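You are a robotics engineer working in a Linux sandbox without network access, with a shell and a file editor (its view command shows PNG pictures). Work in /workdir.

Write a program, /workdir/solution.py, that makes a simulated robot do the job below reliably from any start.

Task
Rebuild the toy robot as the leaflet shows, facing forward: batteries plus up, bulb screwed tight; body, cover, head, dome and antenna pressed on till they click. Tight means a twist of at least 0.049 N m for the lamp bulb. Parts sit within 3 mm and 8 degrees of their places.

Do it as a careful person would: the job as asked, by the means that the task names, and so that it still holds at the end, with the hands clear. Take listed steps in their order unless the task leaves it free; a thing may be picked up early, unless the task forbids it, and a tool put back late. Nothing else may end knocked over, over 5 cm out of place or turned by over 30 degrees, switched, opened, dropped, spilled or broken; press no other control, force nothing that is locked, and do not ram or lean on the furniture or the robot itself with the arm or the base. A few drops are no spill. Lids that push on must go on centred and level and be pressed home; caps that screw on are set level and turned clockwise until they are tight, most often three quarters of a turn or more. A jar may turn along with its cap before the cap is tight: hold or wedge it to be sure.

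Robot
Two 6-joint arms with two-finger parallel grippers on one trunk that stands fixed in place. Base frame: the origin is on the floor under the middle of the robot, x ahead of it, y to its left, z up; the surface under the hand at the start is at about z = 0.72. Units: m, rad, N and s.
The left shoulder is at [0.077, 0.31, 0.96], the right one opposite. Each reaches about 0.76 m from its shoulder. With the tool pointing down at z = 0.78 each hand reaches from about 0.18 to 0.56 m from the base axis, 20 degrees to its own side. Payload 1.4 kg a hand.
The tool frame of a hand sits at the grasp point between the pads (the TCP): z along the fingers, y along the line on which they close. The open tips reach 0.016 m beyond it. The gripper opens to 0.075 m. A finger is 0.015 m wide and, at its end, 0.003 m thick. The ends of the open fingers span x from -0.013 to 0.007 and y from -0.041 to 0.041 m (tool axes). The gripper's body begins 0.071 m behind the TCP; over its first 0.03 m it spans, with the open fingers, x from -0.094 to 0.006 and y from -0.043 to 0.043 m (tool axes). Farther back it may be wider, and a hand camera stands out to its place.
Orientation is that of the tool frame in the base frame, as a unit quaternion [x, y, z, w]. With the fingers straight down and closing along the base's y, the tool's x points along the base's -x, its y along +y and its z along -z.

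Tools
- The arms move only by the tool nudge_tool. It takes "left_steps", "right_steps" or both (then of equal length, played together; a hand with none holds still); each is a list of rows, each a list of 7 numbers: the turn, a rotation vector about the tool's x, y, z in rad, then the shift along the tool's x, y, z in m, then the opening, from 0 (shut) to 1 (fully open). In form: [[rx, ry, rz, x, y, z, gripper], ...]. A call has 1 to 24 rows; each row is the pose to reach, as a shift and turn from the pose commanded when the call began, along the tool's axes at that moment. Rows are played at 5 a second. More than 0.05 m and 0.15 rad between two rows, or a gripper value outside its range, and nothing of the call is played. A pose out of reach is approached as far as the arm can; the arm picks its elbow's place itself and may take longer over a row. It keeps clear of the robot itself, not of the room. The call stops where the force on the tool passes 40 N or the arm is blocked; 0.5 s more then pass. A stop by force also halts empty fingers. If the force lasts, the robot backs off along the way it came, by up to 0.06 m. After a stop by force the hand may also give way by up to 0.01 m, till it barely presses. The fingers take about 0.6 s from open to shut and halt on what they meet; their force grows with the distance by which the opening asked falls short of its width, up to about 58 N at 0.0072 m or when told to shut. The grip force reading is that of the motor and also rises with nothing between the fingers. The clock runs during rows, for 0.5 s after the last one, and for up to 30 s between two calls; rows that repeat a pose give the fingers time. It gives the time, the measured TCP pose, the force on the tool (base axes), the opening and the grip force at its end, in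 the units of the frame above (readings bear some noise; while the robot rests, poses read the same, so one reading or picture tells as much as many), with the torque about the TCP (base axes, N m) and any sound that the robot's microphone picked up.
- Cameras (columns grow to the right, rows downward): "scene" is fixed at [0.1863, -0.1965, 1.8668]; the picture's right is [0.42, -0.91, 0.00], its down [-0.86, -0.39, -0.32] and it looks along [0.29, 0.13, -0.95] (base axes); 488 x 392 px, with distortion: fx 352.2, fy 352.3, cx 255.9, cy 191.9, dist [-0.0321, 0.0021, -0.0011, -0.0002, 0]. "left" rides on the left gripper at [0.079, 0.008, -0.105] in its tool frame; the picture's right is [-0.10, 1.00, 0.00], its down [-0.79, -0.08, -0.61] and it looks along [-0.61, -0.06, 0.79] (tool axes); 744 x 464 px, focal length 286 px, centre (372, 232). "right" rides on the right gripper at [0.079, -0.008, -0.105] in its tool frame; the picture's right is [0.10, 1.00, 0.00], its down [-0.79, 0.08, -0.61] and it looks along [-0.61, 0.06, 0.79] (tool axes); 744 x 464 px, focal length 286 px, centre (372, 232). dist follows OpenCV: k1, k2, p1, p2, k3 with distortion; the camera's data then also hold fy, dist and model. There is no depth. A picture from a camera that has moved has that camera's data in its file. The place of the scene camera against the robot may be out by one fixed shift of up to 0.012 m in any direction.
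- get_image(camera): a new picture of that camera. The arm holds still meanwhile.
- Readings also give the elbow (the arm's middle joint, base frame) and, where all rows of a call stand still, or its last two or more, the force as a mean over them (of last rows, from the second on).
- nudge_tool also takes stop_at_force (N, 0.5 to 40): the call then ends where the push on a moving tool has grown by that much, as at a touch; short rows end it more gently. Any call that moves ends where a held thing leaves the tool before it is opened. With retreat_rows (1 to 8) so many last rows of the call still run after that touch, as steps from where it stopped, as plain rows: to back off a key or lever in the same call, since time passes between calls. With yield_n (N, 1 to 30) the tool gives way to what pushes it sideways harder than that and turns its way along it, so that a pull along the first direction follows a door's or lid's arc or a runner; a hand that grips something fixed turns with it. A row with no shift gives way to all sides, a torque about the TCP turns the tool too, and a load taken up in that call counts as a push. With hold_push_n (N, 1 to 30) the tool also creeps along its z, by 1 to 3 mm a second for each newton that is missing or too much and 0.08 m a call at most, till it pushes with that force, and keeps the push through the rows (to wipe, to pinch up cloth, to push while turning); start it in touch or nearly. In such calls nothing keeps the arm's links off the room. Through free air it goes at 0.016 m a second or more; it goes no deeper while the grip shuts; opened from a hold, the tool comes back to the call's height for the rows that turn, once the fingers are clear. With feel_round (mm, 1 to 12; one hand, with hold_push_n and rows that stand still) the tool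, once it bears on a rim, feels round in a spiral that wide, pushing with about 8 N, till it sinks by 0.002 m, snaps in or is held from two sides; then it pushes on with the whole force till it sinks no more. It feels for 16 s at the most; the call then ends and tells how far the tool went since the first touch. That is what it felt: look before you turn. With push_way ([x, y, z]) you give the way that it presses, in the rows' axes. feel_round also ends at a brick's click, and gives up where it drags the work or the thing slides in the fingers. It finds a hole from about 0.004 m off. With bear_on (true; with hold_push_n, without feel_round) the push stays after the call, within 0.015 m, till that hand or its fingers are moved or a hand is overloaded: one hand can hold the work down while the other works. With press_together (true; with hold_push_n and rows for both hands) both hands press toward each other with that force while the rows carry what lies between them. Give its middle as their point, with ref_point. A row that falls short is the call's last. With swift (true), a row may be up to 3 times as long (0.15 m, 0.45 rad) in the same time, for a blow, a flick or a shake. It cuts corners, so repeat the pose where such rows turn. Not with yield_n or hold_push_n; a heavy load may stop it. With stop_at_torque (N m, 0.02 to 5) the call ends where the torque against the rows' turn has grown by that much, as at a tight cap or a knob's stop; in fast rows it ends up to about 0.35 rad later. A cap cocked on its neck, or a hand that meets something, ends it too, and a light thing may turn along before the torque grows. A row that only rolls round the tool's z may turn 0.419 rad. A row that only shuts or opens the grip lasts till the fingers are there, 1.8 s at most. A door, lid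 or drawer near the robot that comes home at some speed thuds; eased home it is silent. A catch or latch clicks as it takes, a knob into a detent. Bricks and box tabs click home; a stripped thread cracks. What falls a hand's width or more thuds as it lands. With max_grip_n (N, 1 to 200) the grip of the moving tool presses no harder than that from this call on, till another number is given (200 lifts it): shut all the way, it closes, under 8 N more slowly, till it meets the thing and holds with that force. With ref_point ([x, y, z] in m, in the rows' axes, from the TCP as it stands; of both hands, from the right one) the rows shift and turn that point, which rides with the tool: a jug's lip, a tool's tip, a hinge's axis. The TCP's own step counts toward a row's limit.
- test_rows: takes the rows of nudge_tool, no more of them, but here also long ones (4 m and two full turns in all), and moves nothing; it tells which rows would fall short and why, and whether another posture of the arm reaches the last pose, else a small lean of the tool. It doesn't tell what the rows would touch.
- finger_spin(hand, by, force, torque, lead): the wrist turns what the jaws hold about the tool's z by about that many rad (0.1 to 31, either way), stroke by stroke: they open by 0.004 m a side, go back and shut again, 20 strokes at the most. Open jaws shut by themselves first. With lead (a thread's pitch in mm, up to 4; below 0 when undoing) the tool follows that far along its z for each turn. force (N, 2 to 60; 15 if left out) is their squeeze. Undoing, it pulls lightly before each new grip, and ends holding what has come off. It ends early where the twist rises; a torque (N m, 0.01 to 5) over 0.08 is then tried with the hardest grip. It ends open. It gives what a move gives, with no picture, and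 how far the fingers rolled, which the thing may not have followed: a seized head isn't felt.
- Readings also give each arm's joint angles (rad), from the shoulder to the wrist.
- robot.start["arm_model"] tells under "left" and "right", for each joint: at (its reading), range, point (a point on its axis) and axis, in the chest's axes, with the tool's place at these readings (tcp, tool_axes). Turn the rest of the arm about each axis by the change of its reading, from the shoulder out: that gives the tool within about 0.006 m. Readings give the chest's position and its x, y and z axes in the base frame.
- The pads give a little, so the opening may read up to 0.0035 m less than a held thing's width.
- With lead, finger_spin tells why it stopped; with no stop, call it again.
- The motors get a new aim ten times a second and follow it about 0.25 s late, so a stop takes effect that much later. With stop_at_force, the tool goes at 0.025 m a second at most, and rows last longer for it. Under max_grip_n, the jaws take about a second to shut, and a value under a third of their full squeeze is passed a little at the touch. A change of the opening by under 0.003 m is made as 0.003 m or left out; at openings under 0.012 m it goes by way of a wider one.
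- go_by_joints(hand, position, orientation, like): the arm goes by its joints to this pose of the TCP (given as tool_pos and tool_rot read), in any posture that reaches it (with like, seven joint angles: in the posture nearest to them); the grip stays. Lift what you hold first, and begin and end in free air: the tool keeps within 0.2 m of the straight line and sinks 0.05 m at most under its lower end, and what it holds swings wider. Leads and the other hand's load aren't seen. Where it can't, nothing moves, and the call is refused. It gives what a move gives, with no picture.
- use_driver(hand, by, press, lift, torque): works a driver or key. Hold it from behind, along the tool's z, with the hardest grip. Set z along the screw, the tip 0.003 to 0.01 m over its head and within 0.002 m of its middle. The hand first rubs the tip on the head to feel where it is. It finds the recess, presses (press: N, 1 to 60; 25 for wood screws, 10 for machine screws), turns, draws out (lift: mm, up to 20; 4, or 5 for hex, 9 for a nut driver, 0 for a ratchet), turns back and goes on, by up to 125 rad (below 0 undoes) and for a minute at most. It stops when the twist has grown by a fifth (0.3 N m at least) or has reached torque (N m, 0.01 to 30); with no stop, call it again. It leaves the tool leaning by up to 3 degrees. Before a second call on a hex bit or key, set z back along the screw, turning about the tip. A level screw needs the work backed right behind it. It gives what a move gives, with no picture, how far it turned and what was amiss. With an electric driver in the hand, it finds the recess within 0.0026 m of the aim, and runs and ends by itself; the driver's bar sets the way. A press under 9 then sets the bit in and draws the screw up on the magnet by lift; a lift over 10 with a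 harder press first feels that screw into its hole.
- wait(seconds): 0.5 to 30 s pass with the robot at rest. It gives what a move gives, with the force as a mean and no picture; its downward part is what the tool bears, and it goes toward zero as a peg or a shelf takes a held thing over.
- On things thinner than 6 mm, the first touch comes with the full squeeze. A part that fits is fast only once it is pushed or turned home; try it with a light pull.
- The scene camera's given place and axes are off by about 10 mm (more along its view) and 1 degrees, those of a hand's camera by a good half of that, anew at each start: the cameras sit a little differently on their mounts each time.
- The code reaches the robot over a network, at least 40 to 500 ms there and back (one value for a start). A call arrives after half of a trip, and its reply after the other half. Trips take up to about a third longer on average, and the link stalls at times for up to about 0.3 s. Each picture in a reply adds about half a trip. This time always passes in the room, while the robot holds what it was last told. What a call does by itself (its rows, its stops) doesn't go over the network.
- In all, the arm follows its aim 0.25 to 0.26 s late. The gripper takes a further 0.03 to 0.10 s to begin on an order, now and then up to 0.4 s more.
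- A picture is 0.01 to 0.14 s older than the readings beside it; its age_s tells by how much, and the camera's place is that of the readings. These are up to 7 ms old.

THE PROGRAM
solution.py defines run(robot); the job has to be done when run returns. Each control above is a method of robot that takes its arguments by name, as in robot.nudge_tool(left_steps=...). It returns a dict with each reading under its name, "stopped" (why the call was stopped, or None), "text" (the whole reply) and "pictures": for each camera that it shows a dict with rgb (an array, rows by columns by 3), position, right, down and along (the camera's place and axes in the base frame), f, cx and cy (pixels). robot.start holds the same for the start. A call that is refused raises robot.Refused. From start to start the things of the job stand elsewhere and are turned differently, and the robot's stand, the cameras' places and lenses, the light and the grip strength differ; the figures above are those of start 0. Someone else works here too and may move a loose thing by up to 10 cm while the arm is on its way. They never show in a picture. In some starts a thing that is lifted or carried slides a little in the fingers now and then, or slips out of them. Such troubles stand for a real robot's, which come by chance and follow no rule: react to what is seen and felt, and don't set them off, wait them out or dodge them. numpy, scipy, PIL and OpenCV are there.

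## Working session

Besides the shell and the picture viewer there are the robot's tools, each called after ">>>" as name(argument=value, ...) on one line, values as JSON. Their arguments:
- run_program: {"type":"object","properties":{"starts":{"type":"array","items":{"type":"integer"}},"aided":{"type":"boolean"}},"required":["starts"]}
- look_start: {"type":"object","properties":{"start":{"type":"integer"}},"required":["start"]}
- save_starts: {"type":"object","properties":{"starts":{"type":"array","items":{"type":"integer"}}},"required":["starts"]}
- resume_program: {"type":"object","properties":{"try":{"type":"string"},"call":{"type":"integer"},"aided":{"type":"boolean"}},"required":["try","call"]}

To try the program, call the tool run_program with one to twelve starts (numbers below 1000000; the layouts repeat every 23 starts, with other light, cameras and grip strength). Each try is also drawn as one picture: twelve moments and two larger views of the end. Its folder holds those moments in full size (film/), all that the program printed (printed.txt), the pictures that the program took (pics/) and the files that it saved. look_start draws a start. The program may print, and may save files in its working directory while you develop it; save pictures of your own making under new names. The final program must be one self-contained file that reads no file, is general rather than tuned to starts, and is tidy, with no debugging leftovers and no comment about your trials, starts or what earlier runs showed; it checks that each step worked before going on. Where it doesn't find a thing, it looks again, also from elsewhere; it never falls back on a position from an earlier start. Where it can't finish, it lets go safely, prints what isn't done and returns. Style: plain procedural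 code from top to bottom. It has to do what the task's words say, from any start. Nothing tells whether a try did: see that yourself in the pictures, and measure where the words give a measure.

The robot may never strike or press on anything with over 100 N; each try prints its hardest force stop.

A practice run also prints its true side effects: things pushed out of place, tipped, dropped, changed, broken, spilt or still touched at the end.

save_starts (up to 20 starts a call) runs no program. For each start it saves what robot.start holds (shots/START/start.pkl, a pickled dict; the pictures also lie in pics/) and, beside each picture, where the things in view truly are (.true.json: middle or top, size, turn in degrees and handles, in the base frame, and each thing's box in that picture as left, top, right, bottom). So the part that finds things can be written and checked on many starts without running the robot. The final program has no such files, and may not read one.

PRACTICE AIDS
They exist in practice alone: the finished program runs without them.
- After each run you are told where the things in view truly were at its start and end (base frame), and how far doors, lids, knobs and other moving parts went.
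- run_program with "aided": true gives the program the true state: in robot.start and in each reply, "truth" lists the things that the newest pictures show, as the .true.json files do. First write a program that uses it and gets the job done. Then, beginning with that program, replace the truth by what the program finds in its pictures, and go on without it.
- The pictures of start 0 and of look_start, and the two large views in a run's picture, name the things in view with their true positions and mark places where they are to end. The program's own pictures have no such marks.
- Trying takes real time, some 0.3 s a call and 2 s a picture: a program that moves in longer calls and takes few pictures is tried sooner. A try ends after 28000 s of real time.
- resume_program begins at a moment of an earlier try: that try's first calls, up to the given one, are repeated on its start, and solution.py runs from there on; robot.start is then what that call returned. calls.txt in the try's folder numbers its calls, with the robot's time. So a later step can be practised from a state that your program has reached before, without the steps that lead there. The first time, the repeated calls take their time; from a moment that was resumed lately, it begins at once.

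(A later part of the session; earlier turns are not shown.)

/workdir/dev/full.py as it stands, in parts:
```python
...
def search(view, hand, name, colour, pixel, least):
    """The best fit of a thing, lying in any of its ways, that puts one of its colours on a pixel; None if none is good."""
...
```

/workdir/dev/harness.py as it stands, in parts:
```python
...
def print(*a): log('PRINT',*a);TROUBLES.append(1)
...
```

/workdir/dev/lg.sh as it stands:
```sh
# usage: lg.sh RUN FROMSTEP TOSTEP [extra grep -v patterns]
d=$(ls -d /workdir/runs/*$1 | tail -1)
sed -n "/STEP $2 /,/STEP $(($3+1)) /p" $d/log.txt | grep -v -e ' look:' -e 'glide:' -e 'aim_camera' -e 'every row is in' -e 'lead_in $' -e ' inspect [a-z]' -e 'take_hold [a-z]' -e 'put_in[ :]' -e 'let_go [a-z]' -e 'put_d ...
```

```bash
cd /workdir && W=150 bash dev/lg.sh 022_start2 3 3 bring 'locate' | sed -n '8,44p'
```

```text
[207] let_go: est [319, -331, 761] y27 t90 true [326, -326, 781] y168 t90
[212] inspect: body True doubt 2.0 rivals 0 est [321, -329, 759] y43 t90 true [328, -326, 759] y50 t90
[212] plan: body cost 2.1 left w53 lean 68>22 last True to [ 0.32 -0.04  0.8 ] pad [30.  0. 54.]
[224] take_hold: width 52.6/52.6 force 35.0 off [0.0 0.0 -0.1 0.7 -0.0 0.8]
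[226] check_hold body 0.78 moved [-0.2 0.2 0.1 -0.5 0.1 1.0] w52.6 est [324, -333, 795] y100 t91 true [330, -329, 795] y112 t91
[226] plan: body cost 0.8 left w53 lean 69>22 last True to [ 0.32 -0.04  0.8 ] pad [31. -0. 56.]
[229] check_hold body 0.75 moved [-0.1 0.3 -0.0 0.0 0.0 0.0] w52.6 est [323, -40, 864] y-135 t0 true [329, -37, 863] y-135 t0
[234] off [0.2 0.0 0.4 -0.7 2.0 25.7] s0.84 doubt 0.82
[240] off [-0.1 -0.7 0.2 0.5 1.1 18.1] s0.75 doubt 0.77
[245] dip: 8.7 z 812.0 F[-1.1, 0.1, -1.2]
[247] off [-1.3 0.5 -0.6 -0.9 -0.4 12.0] s0.77 doubt 0.63
[248] press: 3.0 at [319.9 -41.3 803.1] lean 22.0 F[-0.6, 2.6, 0.7]
[251] off [-1.5 -0.1 -0.3 0.4 -0.2 4.0] s0.78 doubt 0.55
[251] lead_in: True
[251] lower_in 
[252] press: 6 at [319.5 -42.8 800. ] lean 21.3 F[-1.2, 3.9, 5.6]
[253] press: 11 at [318.8 -43.2 797.7] lean 21.2 F[-1.7, 4.1, 11.6]
[254] press: 15 at [317.8 -43.8 795.9] lean 20.9 F[-0.6, 1.9, 15.6]
[255] press: 18 at [317.3 -44.5 794.9] lean 20.8 F[-0.7, -1.0, 19.4]
[256] TEXT nudge_tool left hand out of reach, approached as far as the arm can: row 4 (row 4: the arm would meet the robot's body; short by 0.004 m an
[257] PRINT Trouble: the left arm was stopped (out of reach).
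[257] recover 
[261] plan: body cost 1.8 left w53 lean 17>22 last True to [ 0.32 -0.04  0.8 ] pad [31. -0. 56.]
[264] check_hold body 0.75 moved [-0.3 1.3 -0.2 0.1 0.0 -0.2] w52.6 est [310, -42, 842] y-136 t2 true [314, -40, 840] y-136 t2
[269] off [-2.0 -0.5 0.3 9.1 -7.9 3.7] s0.84 doubt 1.27
[275] off [-1.1 -1.3 0.6 0.3 -1.8 6.6] s0.84 doubt 0.78
[281] dip: -1.7 z 806.0 F[0.3, -1.3, -4.1]
[283] PRINT Trouble: the toy is not where it was.
[283] recover 
[343] TEXT test_rows right hand would fall short: row 20 (row 20: joint 6 at its end (1 is at the shoulder); short by 0.005 m and 2.304 rad; another p
[384] PRINT Trouble: no base is to be seen.
[384] recover 
[439] TEXT test_rows right hand would fall short: row 20 (row 20: joint 6 at its end (1 is at the shoulder); short by 0.005 m and 2.304 rad; another p
[481] PRINT Trouble: no base is to be seen.
[481] recover 
[484] stand_clear 
[484] plan: body cost 0.1 left w53 lean 2>21 last False to [0.33 0.13 0.72] pad [31. -0. 56.]
```

```bash
cd /workdir && for s in 0 2 4 5 9 11 17 20 21; do grep "TEXT nudge_tool" runs/022_start$s/log.txt | grep -v -e "torque grew" -e "tool heard: snap$" | sed 's/ [0-9]*s\] *TEXT nudge_tool//; s/out of reach, approached as far as the arm can//; s/the commanded pose is now the measured one//' | cut -c1-200 | head -3 | sed "s/^/$s /"; done; for s in 0 11; do echo == $s; W=120 bash dev/lg.sh 022_start$s 3 3 bring 'locate' | awk '/lower_in $/{f=1} f' | head -24; done
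```

```text
0 [282 right hand : row 9 (row 9: the arm would meet the robot's body; short by 0.005 m and 0.017 rad)
0 [313 right hand : row 9 (row 9: the arm would meet the robot's body; short by 0.007 m and 0.035 rad)
2 [256 left hand : row 4 (row 4: the arm would meet the robot's body; short by 0.004 m and 0.017 rad) / heard: snap
2 [490 stops so far: 1, the hardest at 40 N / stopped in row 23 (left hand): the force on the tool passed its limit at 40 N (the readings are from after the stop); 
2 [493 stops so far: 1, the hardest at 40 N
4 [199 right hand : row 10 (row 10: the arm would meet the robot's body; short by 0.008 m and 0.0 rad)
4 [201 right hand : row 1 (row 1: the arm would meet the robot's body; short by 0.008 m and 0.017 rad)
5 [273 right hand : row 10 (row 10: the arm would meet the robot's body; short by 0.007 m and 0.017 rad) / heard: snap
5 [468 the left forearm leant on something, up to 4 N
5 [520 stops so far: 1, the hardest at 40 N / stopped in row 24 (right hand): the force on the tool passed its limit at 40 N (the readings are from after the stop); 
9 [239 stopped in row 8 (left hand): the held thing left the tool; 
11 [240 right hand : row 9 (row 9: the arm would meet the robot's body; short by 0.004 m and 0.017 rad)
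17 [591 stopped in row 7 (right hand): the held thing left the tool; 
17 [857 heard: pop
20 [294 stopped in row 6 (left hand): the held thing left the tool; 
20 [1124 heard: pop
21 [260 left hand : row 4 (row 4: the arm would meet the robot's body; short by 0.006 m and 0.017 rad)
21 [289 left hand : row 1 (row 1: the arm would meet the robot's body; short by 0.005 m and 0.017 rad)
21 [319 left hand : row 2 (row 2: the arm would meet the robot's body; short by 0.005 m and 0.017 rad)
== 0
[276] lower_in 
[277] press: 6 at [318.6 -39.8 803.6] lean 28.3 F[0.7, 1.2, 2.6]
[278] press: 11 at [315.6 -41.1 797.9] lean 27.7 F[1.3, -0.1, 9.0]
[279] press: 15 at [314.3 -41.6 796.2] lean 27.5 F[-0.1, 0.2, 15.2]
[280] press: 18 at [311.4 -42.4 793.7] lean 27.0 F[1.1, -1.0, 18.0]
[281] press: 21 at [309.  -44.  789.6] lean 26.3 F[-0.1, -1.0, 20.2]
[282] TEXT nudge_tool right hand out of reach, approached as far as the arm can: row 9 (row 9: the arm would meet the ro
[283] PRINT Trouble: the right arm was stopped (out of reach).
[283] recover 
[286] plan: body cost 1.3 right w53 lean 29>30 last True to [ 0.32 -0.04  0.8 ] pad [30. -0. 37.]
[289] check_hold body 0.74 moved [0.5 -3.8 0.4 -1.1 0.0 0.2] w52.9 est [323, -39, 867] y-136 t4 true [320, -38, 867] y-1
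[293] off [0.4 4.3 -0.2 -4.1 0.1 29.6] s0.80 doubt 0.39
[298] off [-0.0 0.1 -0.0 -1.0 -0.3 18.7] s0.81 doubt 0.37
[303] dip: 8.9 z 809.8 F[-2.0, -1.0, -2.1]
[305] off [0.1 -0.9 0.2 0.2 -0.1 9.9] s0.81 doubt 0.36
[305] lead_in: True
[305] lower_in 
[306] press: 6 at [319.4 -40.1 805.2] lean 24.2 F[1.1, 0.5, 2.5]
[307] press: 11 at [317.1 -41.8 798.4] lean 23.4 F[1.0, 1.4, 7.5]
[308] press: 15 at [315.6 -42.7 796.4] lean 23.1 F[-0.4, 1.1, 15.8]
[309] press: 18 at [314.2 -43.2 795.1] lean 22.8 F[0.2, 0.0, 17.3]
[310] press: 21 at [311.6 -44.4 792.4] lean 22.3 F[0.3, 1.6, 20.4]
[311] press: 24 at [309.8 -45.7 789.1] lean 21.7 F[2.3, 2.5, 23.0]
[312] press: 27 at [309.4 -46.  788.5] lean 21.6 F[-0.5, 0.9, 27.4]
== 11
[233] lower_in 
[234] press: 6 at [316.1 -38.3 804.6] lean 28.7 F[2.0, 1.9, 2.5]
[235] press: 11 at [313.3 -40.1 798.3] lean 27.9 F[2.5, 2.1, 8.2]
[236] press: 15 at [311.7 -40.6 796.6] lean 27.6 F[0.0, 0.3, 15.5]
[237] press: 18 at [309.6 -42.  794. ] lean 27.2 F[-0.3, -0.2, 18.4]
[238] press: 21 at [306.7 -43.6 789.4] lean 26.4 F[0.2, -0.4, 20.7]
[239] press: 24 at [305.6 -43.4 788.4] lean 26.2 F[1.1, 0.7, 25.5]
[240] TEXT nudge_tool right hand out of reach, approached as far as the arm can: row 9 (row 9: the arm would meet the ro
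[241] PRINT Trouble: the right arm was stopped (out of reach).
[241] recover 
[244] plan: body cost 1.3 right w53 lean 29>30 last True to [ 0.32 -0.04  0.8 ] pad [33. -0. 38.]
[247] check_hold body 0.55 moved [-0.5 -3.2 -0.1 -1.3 0.0 0.8] w52.8 est [320, -36, 866] y-134 t4 true [330, -34, 867] y
[251] off [-0.5 5.3 0.8 -5.2 -2.2 30.1] s0.75 doubt 0.41
[255] off [0.0 0.2 -0.2 -2.0 0.7 18.7] s0.78 doubt 0.35
[260] dip: 9.2 z 809.3 F[-1.1, -0.4, -1.1]
[262] off [-0.1 -1.0 -0.2 0.2 -0.1 9.3] s0.78 doubt 0.36
[262] lead_in: True
[262] lower_in 
[263] press: 6 at [316.9 -39.3 803.1] lean 23.7 F[2.3, 1.6, 2.3]
[264] press: 11 at [313.9 -41.  798.2] lean 22.9 F[-0.1, 1.3, 10.2]
[265] press: 15 at [312.3 -41.9 795.8] lean 22.5 F[-0.4, -0.1, 14.8]
[266] press: 18 at [310.8 -41.8 794.8] lean 22.3 F[-0.3, -0.2, 18.7]
[267] press: 21 at [308.  -43.9 791.4] lean 21.5 F[-1.3, -0.2, 21.6]
[268] press: 24 at [306.4 -44.5 788.7] lean 21.0 F[0.7, 0.3, 24.6]
```

```bash
cd /workdir && cat > dev/clicks.py <<'EOF'
import re,glob,sys,collections
res=collections.defaultdict(list)
for d in sorted(sum((glob.glob(f'/workdir/runs/{p}*') for p in sys.argv[1:]),[])):
    kind=how=None;cur=None;snap=False
    def flush():
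        global cur
        if cur and cur[0]>=6: res[kind,how].append(f"{cur[0]}{'' if cur[2] else 'X'}@{cur[1]:.0f}"+(f"({d.split('/')[-1][1:].replace('_start','s')})" if not cur[2] or cur[0]>24 else ''))
        cur=None
    for l in open(d+'/log.txt'):
        m=re.search(r"STEP \d+ \('(\w+)",l)
        if m: flush();kind=m[1]
        m=re.search(r"\] +(lower_in|press_on_top|press_by_grip|lead_in) $",l)
        if m: flush();how=m[1];snap=False
        if 'heard: snap' in l:
            snap=True
            if cur: cur[2]=True
        m=re.search(r"press: (\d+) at .* lean ([\d.]+)",l)
        if m: cur=[int(m[1]),float(m[2]),snap]
    flush()
for k in sorted(res): print(k,' '.join(res[k]))
EOF
python dev/clicks.py 019 021 022
```

```text
('antenna', 'press_by_grip') 15@14 15@14 21@14 15@14 15@14 15@14
('body', 'lower_in') 18@27 18@2 15@28 30@27(19s8) 21X@26(22s0) 27X@22(22s0) 30X@16(22s0) 30X@11(22s0) 30X@6(22s0) 30X@2(22s0) 18@1 18@21 24X@26(22s11) 30X@20(22s11) 30X@15(22s11) 30X@10(22s11) 30X@4(22s11) 30X@2(22s11) 30X@8(22s11) 18@11 18@21 21@29 6X@22(22s21) 11X@21(22s21) 11X@21(22s21) 18@2 18@27
('body', 'press_on_top') 18@1 21@1 21@1 21@1 21@1 21@2 18@1 21@2 21@1 18@1
('cover', 'lower_in') 18@0 11X@16(19s12) 11X@16(19s12) 18@17 21@1 15@1 21@2 18@7 15@1 21@2 18@1 18@1 21@1 18@1 15@6 18@14 18@1 21@2 15@1
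('dome', 'lower_in') 30X@4(22s0) 30X@2(22s0) 30X@3(22s0) 15@5 15@6
('dome', 'press_on_top') 18@1 15@7 18@2 15@6
('head', 'lower_in') 15@8 15@6 15@2 15@2 15@14 15@6 15@15 15@2 15@11
```

```bash
cd /workdir && W=135 bash dev/lg.sh 022_start20 13 13 bring 'locate' | tail -32
```

```text
[1075] press: 2.0 at [318.6 -45.2 968.6] lean 46.4 F[0.8, 0.1, 2.9]
[1078] off [-0.0 -1.9 0.0 -0.4 1.6 7.7] s0.80 doubt 0.51
[1079] dip: -2.5 z 971.8 F[0.4, -0.2, 0.3]
[1079] lead_in: False
[1082] off [-0.0 -1.8 0.0 -0.1 1.3 17.7] s0.79 doubt 0.48
[1086] off [0.6 -1.6 0.0 -0.3 1.9 17.6] s0.79 doubt 0.69
[1090] off [-0.1 -0.4 0.0 0.2 -0.8 11.9] s0.83 doubt 0.66
[1094] dip: 7.8 z 967.3 F[-0.3, -3.9, 0.2]
[1096] off [0.4 -1.7 0.0 0.7 0.3 6.4] s0.82 doubt 0.64
[1097] press: 2.0 at [315.9 -46.3 963.7] lean 45.6 F[0.9, -2.2, 2.1]
[1100] off [-0.3 -1.8 0.0 1.1 -0.2 2.7] s0.82 doubt 0.60
[1100] lead_in: True
[1100] lower_in 
[1103] off [0.1 -0.2 0.0 1.0 -0.2 1.0] s0.87 doubt 0.60
[1103] lower_in: True
[1106] let_go: est [316, -46, 986] y-99 t1 true [329, -41, 987] y166 t1
[1106] finish 
[1108] off [0.1 0.3 0.0 0.2 -0.1 0.8] s0.80 doubt 0.76
[1108] press_by_grip 
[1119] press: 6 at [315.9 -45.5 961.1] lean 14.8 F[-0.2, -0.7, 8.4]
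[1120] press: 11 at [315.4 -45.3 960.2] lean 14.7 F[0.3, 1.5, 15.1]
[1121] press: 15 at [314.9 -45.3 959.7] lean 14.6 F[1.7, -0.4, 18.4]
[1122] press: 18 at [314.4 -45.8 958.9] lean 14.5 F[0.3, 0.5, 21.3]
[1123] TEXT nudge_tool heard: snap
[1123] press: 21 at [313.4 -46.7 956.9] lean 14.0 F[0.7, -0.4, 24.6]
[1124] TEXT nudge_tool heard: pop
[1127] finish: False
[1127] finish 
[1129] off [-0.2 -0.3 0.0 -0.5 0.2 1.3] s0.77 doubt 1.70
[1129] finish: True
[1129] stand_clear 
[1133] PRINT The toy robot is built.
```

```bash
cd /workdir; wc -l src/*; cat src/i_skills.py
```

```text
   174 src/a_geometry.py
   188 src/b_shapes.py
   202 src/c_vision.py
   188 src/d_world.py
   149 src/e_room.py
   203 src/f_motion.py
   441 src/g_sight.py
   233 src/h_plan.py
   454 src/i_skills.py
   216 src/j_run.py
  2448 total


# ---------------------------------------------------------------- Picking up and putting down

SQUEEZE = dict(base=45, body=40, cover=40, head=40, bulb=15, dome=20)  # N; 25 for the rest
PRESSED = 0.045  # how far below its place a hand is aimed when it presses hardest


def hands_for(point):
    """The hands in the order in which they suit for a look at a place."""
    return sorted(SIDE, key=lambda hand: bool(riding(hand)) - SIDE[hand] * point[1])


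def look_at(points, distance, tilt, across=None):
    """Looks at a place with the hand that can, and gives that hand."""
    for hand in hands_for(points.mean(0)):
        with contextlib.suppress(RuntimeError):
            aim_camera(hand, points, distance, tilt, across)
            look(hand)
            return hand
    raise RuntimeError('no camera has a view of the place')


def doubt_of(name, frame='room'):
    """How far (m) a thing's outer points may be from where they are thought to be."""
    A = adjoint(shift(-shape(name)['middle'])) @ relative(frame, name)[1]
    variance = np.diag(A @ now['P'] @ A.T)
    return np.sqrt(variance[3:].sum() + variance[:2 if kind_of(name) in ROUND else 3].sum() * shape(name)['radius'] ** 2)


def landmarks(name):
    return apply(where(name), shape(name)['middle'] + 1.1 * (thing_balls(name)[:60:4, :3] - shape(name)['middle']))


def line_of_sight(hand, point):
    return (point - where(hand + ' camera')[:3, 3]) * [1, 1, 0]


def inspect(name):
    """Looks at a loose thing from close by, and from other sides if that leaves a doubt. Tells whether it was there."""
    across = None
    for _ in range(3):
        hand = look_at(landmarks(name), 0.125 + shape(name)['radius'], 40, across)
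        if trust_in(name) < 0.55:
            return False
        if not frames[name].get('rivals') and doubt_of(name, hand) < 2.5 * MM and trust_in(name) > 0.7:
            break
        across = line_of_sight(hand, middle_of(name))
    return True


def widest_opening(name, tool, width):
    """As wide an opening as there is room for round a thing."""
    for opening in np.minimum(width + np.array([18, 12]) * MM, 75 * MM):
        balls = placed(np.array([tool, tool @ rise(-0.015)]), gripper_balls(round(opening / MM)))
        balls[..., 2] = np.maximum(balls[..., 2], TABLE + 0.006 + balls[..., 3])
        if gap_to_room(balls, [name]).min() > 2.5 * MM:
            return opening
    return opening_for(width)


def watch(hand, name):
    """Looks at a thing that the hand is about to touch, and at its neighbours. It must be where it was."""
    before = where(name)
    near = [other for other in known() if other != name and np.linalg.norm(middle_of(other) - middle_of(name)) < 0.13]
    if look(hand, [name] + near)[name] and frames[name]['misses'] and 'step' not in frames[name]:
        raise RuntimeError(f'the {kind_of(name)} is not where it was')
    moved = np.linalg.norm(apply(before, shape(name)['corners']) - apply(where(name), shape(name)['corners']), axis=1).max()
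    if moved > 0.012 + 0.05 * shape(name)['radius']:
        raise RuntimeError(f'the {kind_of(name)} has moved')


def surround(name, hand, grip, width):
    """Gets the open jaws round a thing. Where they have little room, they try a little to either side too."""
    kind, opening = kind_of(name), widest_opening(name, where(name) @ grip, width)
    claim(hand, where(name) @ grip, rise(-PRESSED * ('step' in frames[name] and kind != 'bulb')) @ where(name) @ grip)
    go(hand, joints_for(hand, where(name) @ grip @ rise(-back_of(kind, grip))), opening)
    watch(hand, name)
    slack, depth = (opening - width) / 2 / MM, depth_of(kind, grip)
    for aside in (0, 1.3, -1.3)[:3 if slack < 5 else 1]:
        before = grip @ shift([0, aside * MM, -depth - 0.003])
        bring(hand, where(name) @ before, TIPS, 3, 0.45 * slack, 2)
        if slack < 5:
            watch(hand, name)
            bring(hand, where(name) @ before, TIPS, 2.5, 0.3 * slack, 3)
            bring(hand, where(name) @ before @ rise(min(depth, 0.005)), TIPS, 2.5, 0.45 * slack, 2)
        glide(hand, where(name) @ grip, 0.004)
        if np.linalg.norm(miss_of(hand, where(name) @ grip, TIPS)[3:]) < 0.007:
            return bring(hand, where(name) @ grip, TIPS, 4, [2, 2, 1.2 if kind in SLIM else 2.5], 2)
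        glide(hand, where(name) @ grip @ rise(-depth - 0.012), 0.005)
        touch(name, 3)
        watch(hand, name)
    raise RuntimeError(f'the fingers did not get round the {kind}')


def touch(name, amount):
    """A thing, or the toy that it is on, may have moved by about so many mm and degrees."""
    mover, moved = might_move(name)
    loosen(mover, moved * (amount / 5) ** 2)


def take_hold(name, hand, grip, width):
    """Shuts the jaws on a thing."""
    surround(name, hand, grip, width)
    opening = arms[hand]['opening']
    set_jaws(hand, 0, max_grip_n=SQUEEZE.get(kind_of(name), 25))
    if not -min(4.5 * MM, 0.75 * width) < arms[hand]['width'] - width < 2.5 * MM:
        set_jaws(hand, opening)
        frames[name]['resting'] = False
        disturb(name, 15, 6)
        raise RuntimeError(f'the jaws did not shut squarely on the {kind_of(name)}')
    disturb(name, 3, 1.5)
    move_onto(hand, name)
    frames[name].update(width=arms[hand]['width'], resting=False, fumbles=0)
    assume(hand, name, inv(grip), apply(grip, TIPS), [1, 1e3, 1.5], [1e3, 0.3, 1e3])


def has_slipped(name):
    return arms[frames[name]['on']]['width'] < max(frames[name]['width'] - 3.5 * MM, 0.4 * frames[name]['width'])


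def sight_held(name, views, doubted=False):
    """Measures how a thing sits in the jaws. It must be there, and about as it was."""
    kind, before = kind_of(name), frames[name]['pose']
    if has_slipped(name):
        raise RuntimeError(f'the {kind} has slipped from the jaws')
    score = sight_part(name, views, doubted)
    if frames[name]['misses']:
        frames[name]['pose'] = before
        raise RuntimeError(f'the {kind} cannot be made out in the jaws')
    change = untwist(shift(-TIPS) @ frames[name]['pose'] @ inv(before) @ shift(TIPS))
    if np.linalg.norm(change[:3]) > 22 * DEG or np.linalg.norm(change[3:]) > 0.012:
        raise RuntimeError(f'the {kind} sits another way in the jaws')
    return score


def check_hold(name):
    """Looks at a held thing afresh, for it may have slid."""
    hand = frames[name]['on']
    loosen(name, play_in_jaws(name, 2, 1.3))
    return sight_held(name, {hand: take_view(hand)})


def pick(name, move):
    hand = move['hand']
    frames[name]['fumbles'] += 1
    relabel(name, move['turn'])
    frames[name]['rivals'] = [(inv(move['turn']) @ S @ move['turn'], lag) for S, lag in frames[name].get('rivals') or []]
    take_hold(name, hand, move['grip'], move['width'])
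    frames[name]['taken'] = where(hand)
    glide(hand, rise(max(LIFT, frames[name].pop('lift', 0))) @ where(hand), 0.005)
    check_hold(name)


def let_go(name, parent='room'):
    """Opens the jaws and draws the hand back."""
    hand = frames[name]['on']
    move_onto(parent, name)
    open_up(hand, name, frames[name]['width'])


def open_up(hand, name, width):
    relax(hand)
    set_jaws(hand, min(widest_opening(name, where(hand), width + 1 * MM), width + 13 * MM))
    disturb(name, 3, 1.5)
    draw_back(hand, back_of(kind_of(name), inv(where(name)) @ where(hand)))


def draw_back(hand, back=0.035):
    """Takes the hand back along its fingers, or as near to that as it can go."""
    tool = where(hand)
    for T in (tool @ rise(-back), rise(0.4 * back) @ tool @ rise(-0.6 * back), rise(back) @ tool):
        if leeway(joints_for(hand, T)) > 0:
            return glide(hand, T, 0.006)


def put_down(name, target):
    hand = frames[name]['on']
    claim(hand, target @ inv(frames[name]['pose']))
    go(hand, joints_for(hand, rise(0.022) @ target @ inv(frames[name]['pose'])))
    check_hold(name)
    glide(hand, rise(-0.002) @ target @ inv(frames[name]['pose']), 0.004)
    let_go(name)
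    look(hand)


def put_back(name):
    """Lets a held thing go where it was taken."""
    hand, tool = frames[name]['on'], frames[name]['taken']
    claim(hand, tool)
    go(hand, joints_for(hand, rise(LIFT) @ tool))
    bring(hand, rise(0.018) @ tool, TIPS, 2, 0.7, 3)
    glide(hand, tool, 0.003)
    let_go(name)
    disturb(name, 8, 5)
    look(hand)


def shove(name, hand, start, way, travel, move):
    """Pushes a thing along the table with the shut fingers."""
    grip = inv(where(name)) @ start
    claim(hand, start, shift(way * travel) @ start)
    go(hand, joints_for(hand, start @ rise(-back_of(kind_of(name), grip))), 0)
    watch(hand, name)
    start = where(name) @ grip
    bring(hand, start, TIPS_END, 4, 1.8, 2)
    push_along(hand, shift(way * (travel + 2 * MM)) @ start, way)
    share = np.clip(miss_of(hand, start, TIPS_END)[3:] @ -way / travel, 0, 1)
    middle = middle_of(name)
    move = shift(middle) @ twist(share * untwist(shift(-middle) @ move @ shift(middle))) @ shift(-middle)
    frames[name]['shoved'] = frames[name].get('shoved', 0) + apply(move, middle) - middle
    for other in [name] + [other for other in riding('room') if name in FOAMS and other != name and lies_on(name, other)]:
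        frames[other].update(pose=move @ frames[other]['pose'], resting=False, fumbles=0)
        disturb(other, [2, 2, 7], [7, 7, 2])
    glide(hand, shift(-0.008 * way) @ where(hand), 0.005)
    draw_back(hand, 0.05)
    look(hand)
    inspect(name)


# ---------------------------------------------------------------- Putting parts in and making them fast

TIGHT = 0.07  # N m; well over the twist that makes the bulb tight
ASIDES = [[(0, 0)] * 3, [(0, 0), (0.7, 0), (-0.7, 0), (0, 0.7), (0, -0.7)], [(0, 0), (1, 1), (-1, -1), (1, -1), (-1, 1)]]  # mm


def foot_of(kind):
    """The point of a part that meets its seat first."""
    return np.array([0, 0, 0.064 - ENTRY['arm'] * MM if kind == 'arm' else 0])


def off_seat(name, step):
    """The turn (rad) and the shift of its foot (m) by which a part is off its seat, in the seat's axes."""
    T, foot = inv(seat_of(step)) @ relative(step[1], name)[0], foot_of(step[0])
    tilt = np.r_[np.cross([0, 0, 1], T[:3, 2])[:2], 0] if step[0] in ROUND and T[2, 2] > 0 else untwist(T)[:3]
    return np.r_[tilt, apply(T, foot) - foot]


def look_at_toy(name, step, doubted=False):
    """Both cameras look at the toy and a part for it, first the one that did not bring the part. Gives how well the part showed."""
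    views = {hand: take_view(hand) for hand in (OTHER[now['worker']], now['worker'])}
    touch('base', 0.25)
    scores = [(other, sight(view, hand, other)) for hand, view in views.items() for other in known() if frames[other].get('home')]
    seen = [score for other, score in scores if score and kind_of(other) in ('base', 'body', 'cover', 'head')]
    if 0 < max(seen, default=0) < 0.45:
        frames['base']['lost'] = True
        raise RuntimeError('the toy is not where it was')
    if frames[name]['on'] not in SIDE:
        return sight_part(name, views, doubted)
    loosen(name, play_in_jaws(name, 0.3, 0.15))
    return sight_held(name, views, doubted)


def watch_from_aside(hand, step, watcher, beside):
    """Aims a camera at the mouth of a seat, across another camera's line of sight and clear of the other arm."""
    mouth = apply(where(step[1]) @ seat_of(step), foot_of(step[0])) + [0, 0, ENTRY[step[0]] * MM]
    ring = mouth + [(x, y, z) for x, y in ((0.012, 0), (-0.012, 0), (0, 0.012), (0, -0.012)) for z in (0.002, 0.014)]
    if arms[hand]['opening'] > 0.01:
        set_jaws(hand, 0.004)
    aim_camera(hand, ring, 0.14, 60, line_of_sight(watcher, mouth), beside)


def line_up(name, step, height, aside=(0, 0)):
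    """Brings a part just over its seat, where a dip of the shoulder will lead it in."""
    hand, kind, off = frames[name]['on'], step[0], off_seat(name, step)
    if np.linalg.norm(off[:3]) > 35 * DEG or np.linalg.norm(off[3:5]) > 0.035:
        raise RuntimeError(f'the {kind} is far from its seat')
    point = apply(frames[name]['pose'], foot_of(kind))
    slant = point_rates(hand, point)[3:, 1]
    over = slant / slant[2] * height + np.array([*aside, ENTRY[kind]]) * MM
    fine, tries = (1.0, 3) if height > 3 * MM else (0.5 if kind in ('leg', 'body', 'head') else 0.3, 4)
    bring(hand, shift(over) @ where(step[1]) @ seat_of(step) @ inv(frames[name]['pose']), point,
          [1.3, 1.3, 6 if kind in ROUND else 0.6 if kind in ('panel', 'cover') else 1.2], [fine, fine, 1.3], tries)


def lead_in(name, step, asides):
    """Gets a part's foot into its seat, trying round about if it lands on the rim. Tells whether it is in."""
    hand, kind, entry = frames[name]['on'], step[0], ENTRY[step[0]] * MM
    line_up(name, step, 4 * MM)
    look_at_toy(name, step)
    for aside in asides:
        line_up(name, step, 2.2 * MM, aside)
        point = apply(frames[name]['pose'], foot_of(kind))
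        dip(hand, point, off_seat(name, step)[5] - entry + min(entry, 5 * MM) + 1 * MM)
        look_at_toy(name, step)
        if entry - 3 * MM < off_seat(name, step)[5] < entry + 1.5 * MM:
            press(hand, point, 3.0 if where(hand)[2, 2] < -0.8 else 2.0, 0.6)
            relax(hand)
            look_at_toy(name, step)
        height = off_seat(name, step)[5]
        if height < IN[kind] * MM or height > entry + 3 * MM:
            return height < entry
        dip(hand, point, height - entry - 2.2 * MM)
    return False


def press_home(hand, point):
    """Presses harder and harder till there is a click."""
    for force in (6, 11, 15, 18, 21, 24, 27, 30):
        if not now['clicks']:
            press(hand, point, force, 0.5 * (force > 20))
    relax(hand)


def lower_in(name, step, height):
    """Takes a part that has entered down its seat. Tells whether it may be let go."""
    hand, kind = frames[name]['on'], step[0]
    point, upright = apply(frames[name]['pose'], foot_of(kind)), where(hand)[2, 2] < -np.cos(32 * DEG)
    if kind in CLICKS and upright:
        press_home(hand, point)
        return now['clicks'] > 0
    for _ in range(2):
        glide(hand, where(step[1]) @ seat_of(step) @ rise(height - 1 * MM) @ inv(frames[name]['pose']), 0.003)
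        look_at_toy(name, step)
        if off_seat(name, step)[5] < height + (8 if kind in LET_GO else 4.6) * MM:
            break
        press(hand, point, 3.0 if upright else 2.0, 0.6)
        relax(hand)
    return True


def put_in(name, step, target):
    """Puts a held part into its seat while the other camera watches, from another side after each failure."""
    hand, kind, seat = frames[name]['on'], step[0], where(step[1]) @ seat_of(step)
    height = apply(inv(seat) @ target, shape(name)['middle'])[2] - shape(name)['middle'][2]
    relabel(name, inv(target) @ seat @ rise(height))
    frames[name]['rivals'] = [] if kind == 'leg' else frames[name]['rivals']
    low, high = np.array([seat @ rise(height), seat @ hover_of(kind)]) @ inv(frames[name]['pose'])
    tools = [low, high, low @ rise(-back_of(kind, inv(frames[name]['pose'])))] + [rise(-PRESSED) @ low] * (kind in CLICKS)
    claim(hand, *tools)
    go(hand, joints_for(hand, high))
    check_hold(name)
    now['clicks'] = 0
    for watcher, asides in zip([hand, OTHER[hand], OTHER[hand]], ASIDES):
        watch_from_aside(OTHER[hand], step, watcher, list(joints_for(hand, np.array(tools))))
        loosen(name, play_in_jaws(name, 1.5, 1.5))
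        look_at_toy(name, step, True)
        if lead_in(name, step, asides) and lower_in(name, step, height):
            break
        glide(hand, rise(hover_of(kind)[2, 3] - off_seat(name, step)[5]) @ where(hand), 0.004)
        touch(step[1], 1.5)
        disturb(step[1], [0.1, 0.1, 1], [0.4, 0.4, 0.1])
        look_at_toy(name, step)
    else:
        raise RuntimeError(f'the {kind} does not go in')
    frames[name].update(step=step, presses=0, reviews=0)
    let_go(name, step[1])
    if kind in LET_GO:
        enter(name, step[1], seat_of(step), spread(0.7, [0.3, 0.3, 2]))


def press_on_top(name, step):
    """Presses a part home with the tips of the shut fingers."""
    leans = np.array([0, 7, -7, 14, -14, 22, -22]) * DEG
    top = dict(body=0.07, head=0.04).get(step[0], shape(name)['corners'][:, 2].max())
    grips = rise(top) @ turn(2, np.arange(0, 360, 15) * DEG)[:, None] @ turn(1, np.pi + leans) @ shift(-TIPS_END)
    cost, hand, grip = easiest(name, grips.reshape(-1, 4, 4), -7 * MM, [rise(0.015)], np.tile(5 * np.abs(leans), 24))
    if cost == np.inf:
        raise RuntimeError(f'no hand can get on top of the {step[0]}')
    claim(hand, where(name) @ grip, rise(-PRESSED) @ where(name) @ grip)
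    go(hand, joints_for(hand, rise(0.015) @ where(name) @ grip), 0)
    watch(hand, name)
    bring(hand, rise(0.004) @ where(name) @ grip, TIPS_END, 3, [0.9, 0.9, 1.5], 3)
    dip(hand, TIPS_END, 7 * MM)
    press_home(hand, TIPS_END)
    glide(hand, rise(0.025) @ where(hand), 0.005)


def press_by_grip(name, step):
    """Grips a part from above where it stands and presses it home: hard if it has a catch, else lightly."""
    grips, widths, extra = (np.concatenate([column] * len(symmetries(step[0]))) for column in grips_of(step[0]))
    grips = np.repeat(symmetries(step[0]), len(grips_of(step[0])[0]), 0) @ grips
    lean = np.arccos(np.clip(-(where(name) @ grips)[:, 2, 2], -1, 1))
    choices = [(*easiest(name, grips[some], width, [rise(-max(0, off_seat(name, step)[5]))], extra[some] + 3 * lean[some]), width)
               for width in np.unique(widths[lean < 33 * DEG]) for some in [(lean < 33 * DEG) & (widths == width)]]
    cost, hand, grip, width = min(choices, key=lambda choice: choice[0], default=[np.inf] * 4)
    if cost == np.inf:
        raise RuntimeError(f'no hand can grip the {step[0]} from above')
    surround(name, hand, grip, width)
    set_jaws(hand, 0, max_grip_n=SQUEEZE.get(step[0], 40))
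    point = apply(inv(where(hand)) @ where(name), foot_of(step[0]))
    if step[0] in CLICKS:
        press_home(hand, point)
    else:
        press(hand, point, 6, 0.7)
    open_up(hand, name, width)


def askew():
    """The turn (rad) that would make the toy face the robot."""
    return untwist(turn(2, -np.pi / 2) @ inv(where('base')))[2]


def turn_toy():
    """Grips the toy by its cover and turns it on the table till it faces the robot."""
    middle, (grips, widths, extra) = shift(middle_of('base')), grips_of('cover')
    moves = middle @ turn(2, np.linspace(0, askew(), 20)[1:]) @ inv(middle)
    some = (widths == widths.max()) & (grips[:, 2, 2] < -0.85)
    ends = [leeway(joints_for(hand, moves[-1] @ where('cover') @ rise(0.03) @ grips[some])) for hand in SIDE]
    cost, hand, grip = easiest('cover', grips[some], widths.max(), [], extra[some] + np.where(np.array(ends) > 0.1, 0, np.inf))
    if cost == np.inf:
        raise RuntimeError('no hand can turn the toy')
    claim(hand, *moves[::6] @ where('cover') @ grip)
    surround('cover', hand, grip, widths.max())
    set_jaws(hand, 0, max_grip_n=SQUEEZE['cover'])
    held = inv(where(hand)) @ where('base')
    try:
        follow(hand, joints_for(hand, moves @ where(hand)))
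    finally:
        frames['base'].update(pose=where(hand) @ held, resting=False)
        disturb('base', [1, 1, 4], [3, 3, 1.5])
    open_up(hand, 'cover', widths.max())
    make_fast('cover', frames['cover']['step'])
    look(hand)
    inspect('base')


def twist_bulb(hand, name, angle):
    """Turns the bulb in the jaws clockwise. Tells whether its twist ended the stroke."""
    axis = shift(apply(where(hand), [apply(inv(where(hand)), middle_of(name))[0], 0, 0.008]))
    turns = [turn(2, -part) @ rise(-min(2 * part, 1) * MM) for part in np.linspace(0, angle, 17)[1:]]
    try:
        follow(hand, joints_for(hand, axis @ np.array(turns) @ inv(axis) @ where(hand)), stop_at_torque=TIGHT)
    except RuntimeError as stop:
        if 'torque' not in str(stop) and 'twist' not in str(stop):
            raise
        return True
    return False


def screw_tight(name, step):
    """Turns the bulb stroke by stroke, with a grip that slips before it can strip the thread, till it twice resists. Tells whether it did."""
    half, width = 0.9, 14.6 * MM
    rolls = where(name) @ turn(2, np.array([-half, half])) @ inv(where(name))
    cost, hand, grip = easiest(name, rise(0.027) @ turn(2, np.arange(0, 360, 15) * DEG) @ DOWN @ shift([1.5 * MM, 0, 0]), width, rolls)
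    if cost == np.inf:
        raise RuntimeError('no hand can turn the bulb')
    claim(hand, *(rolls @ where(name) @ grip))
    surround(name, hand, turn(2, half) @ grip, width)
    opening, stops = arms[hand]['opening'], 0
    for stroke in range(20):
        set_jaws(hand, 0, max_grip_n=12 + max(0, stroke - 13))
        if abs(arms[hand]['width'] - width) < 2.5 * MM:
            stops = (stops + 1) * twist_bulb(hand, name, 2 * half)
        set_jaws(hand, opening)
        disturb(name, 0.3, [0.2, 0.2, 0.7])
        if stops > 1:
            break
        reached = untwist(inv(where(name)) @ where(hand) @ inv(grip))[2]
        follow(hand, joints_for(hand, where(name) @ turn(2, np.linspace(reached, half, 15)[1:]) @ grip))
        look_at_toy(name, step)
        bring(hand, where(name) @ turn(2, half) @ grip, TIPS, 4, [1.2, 1.2, 1.5], 2)
    draw_back(hand)
    return stops > 1
```

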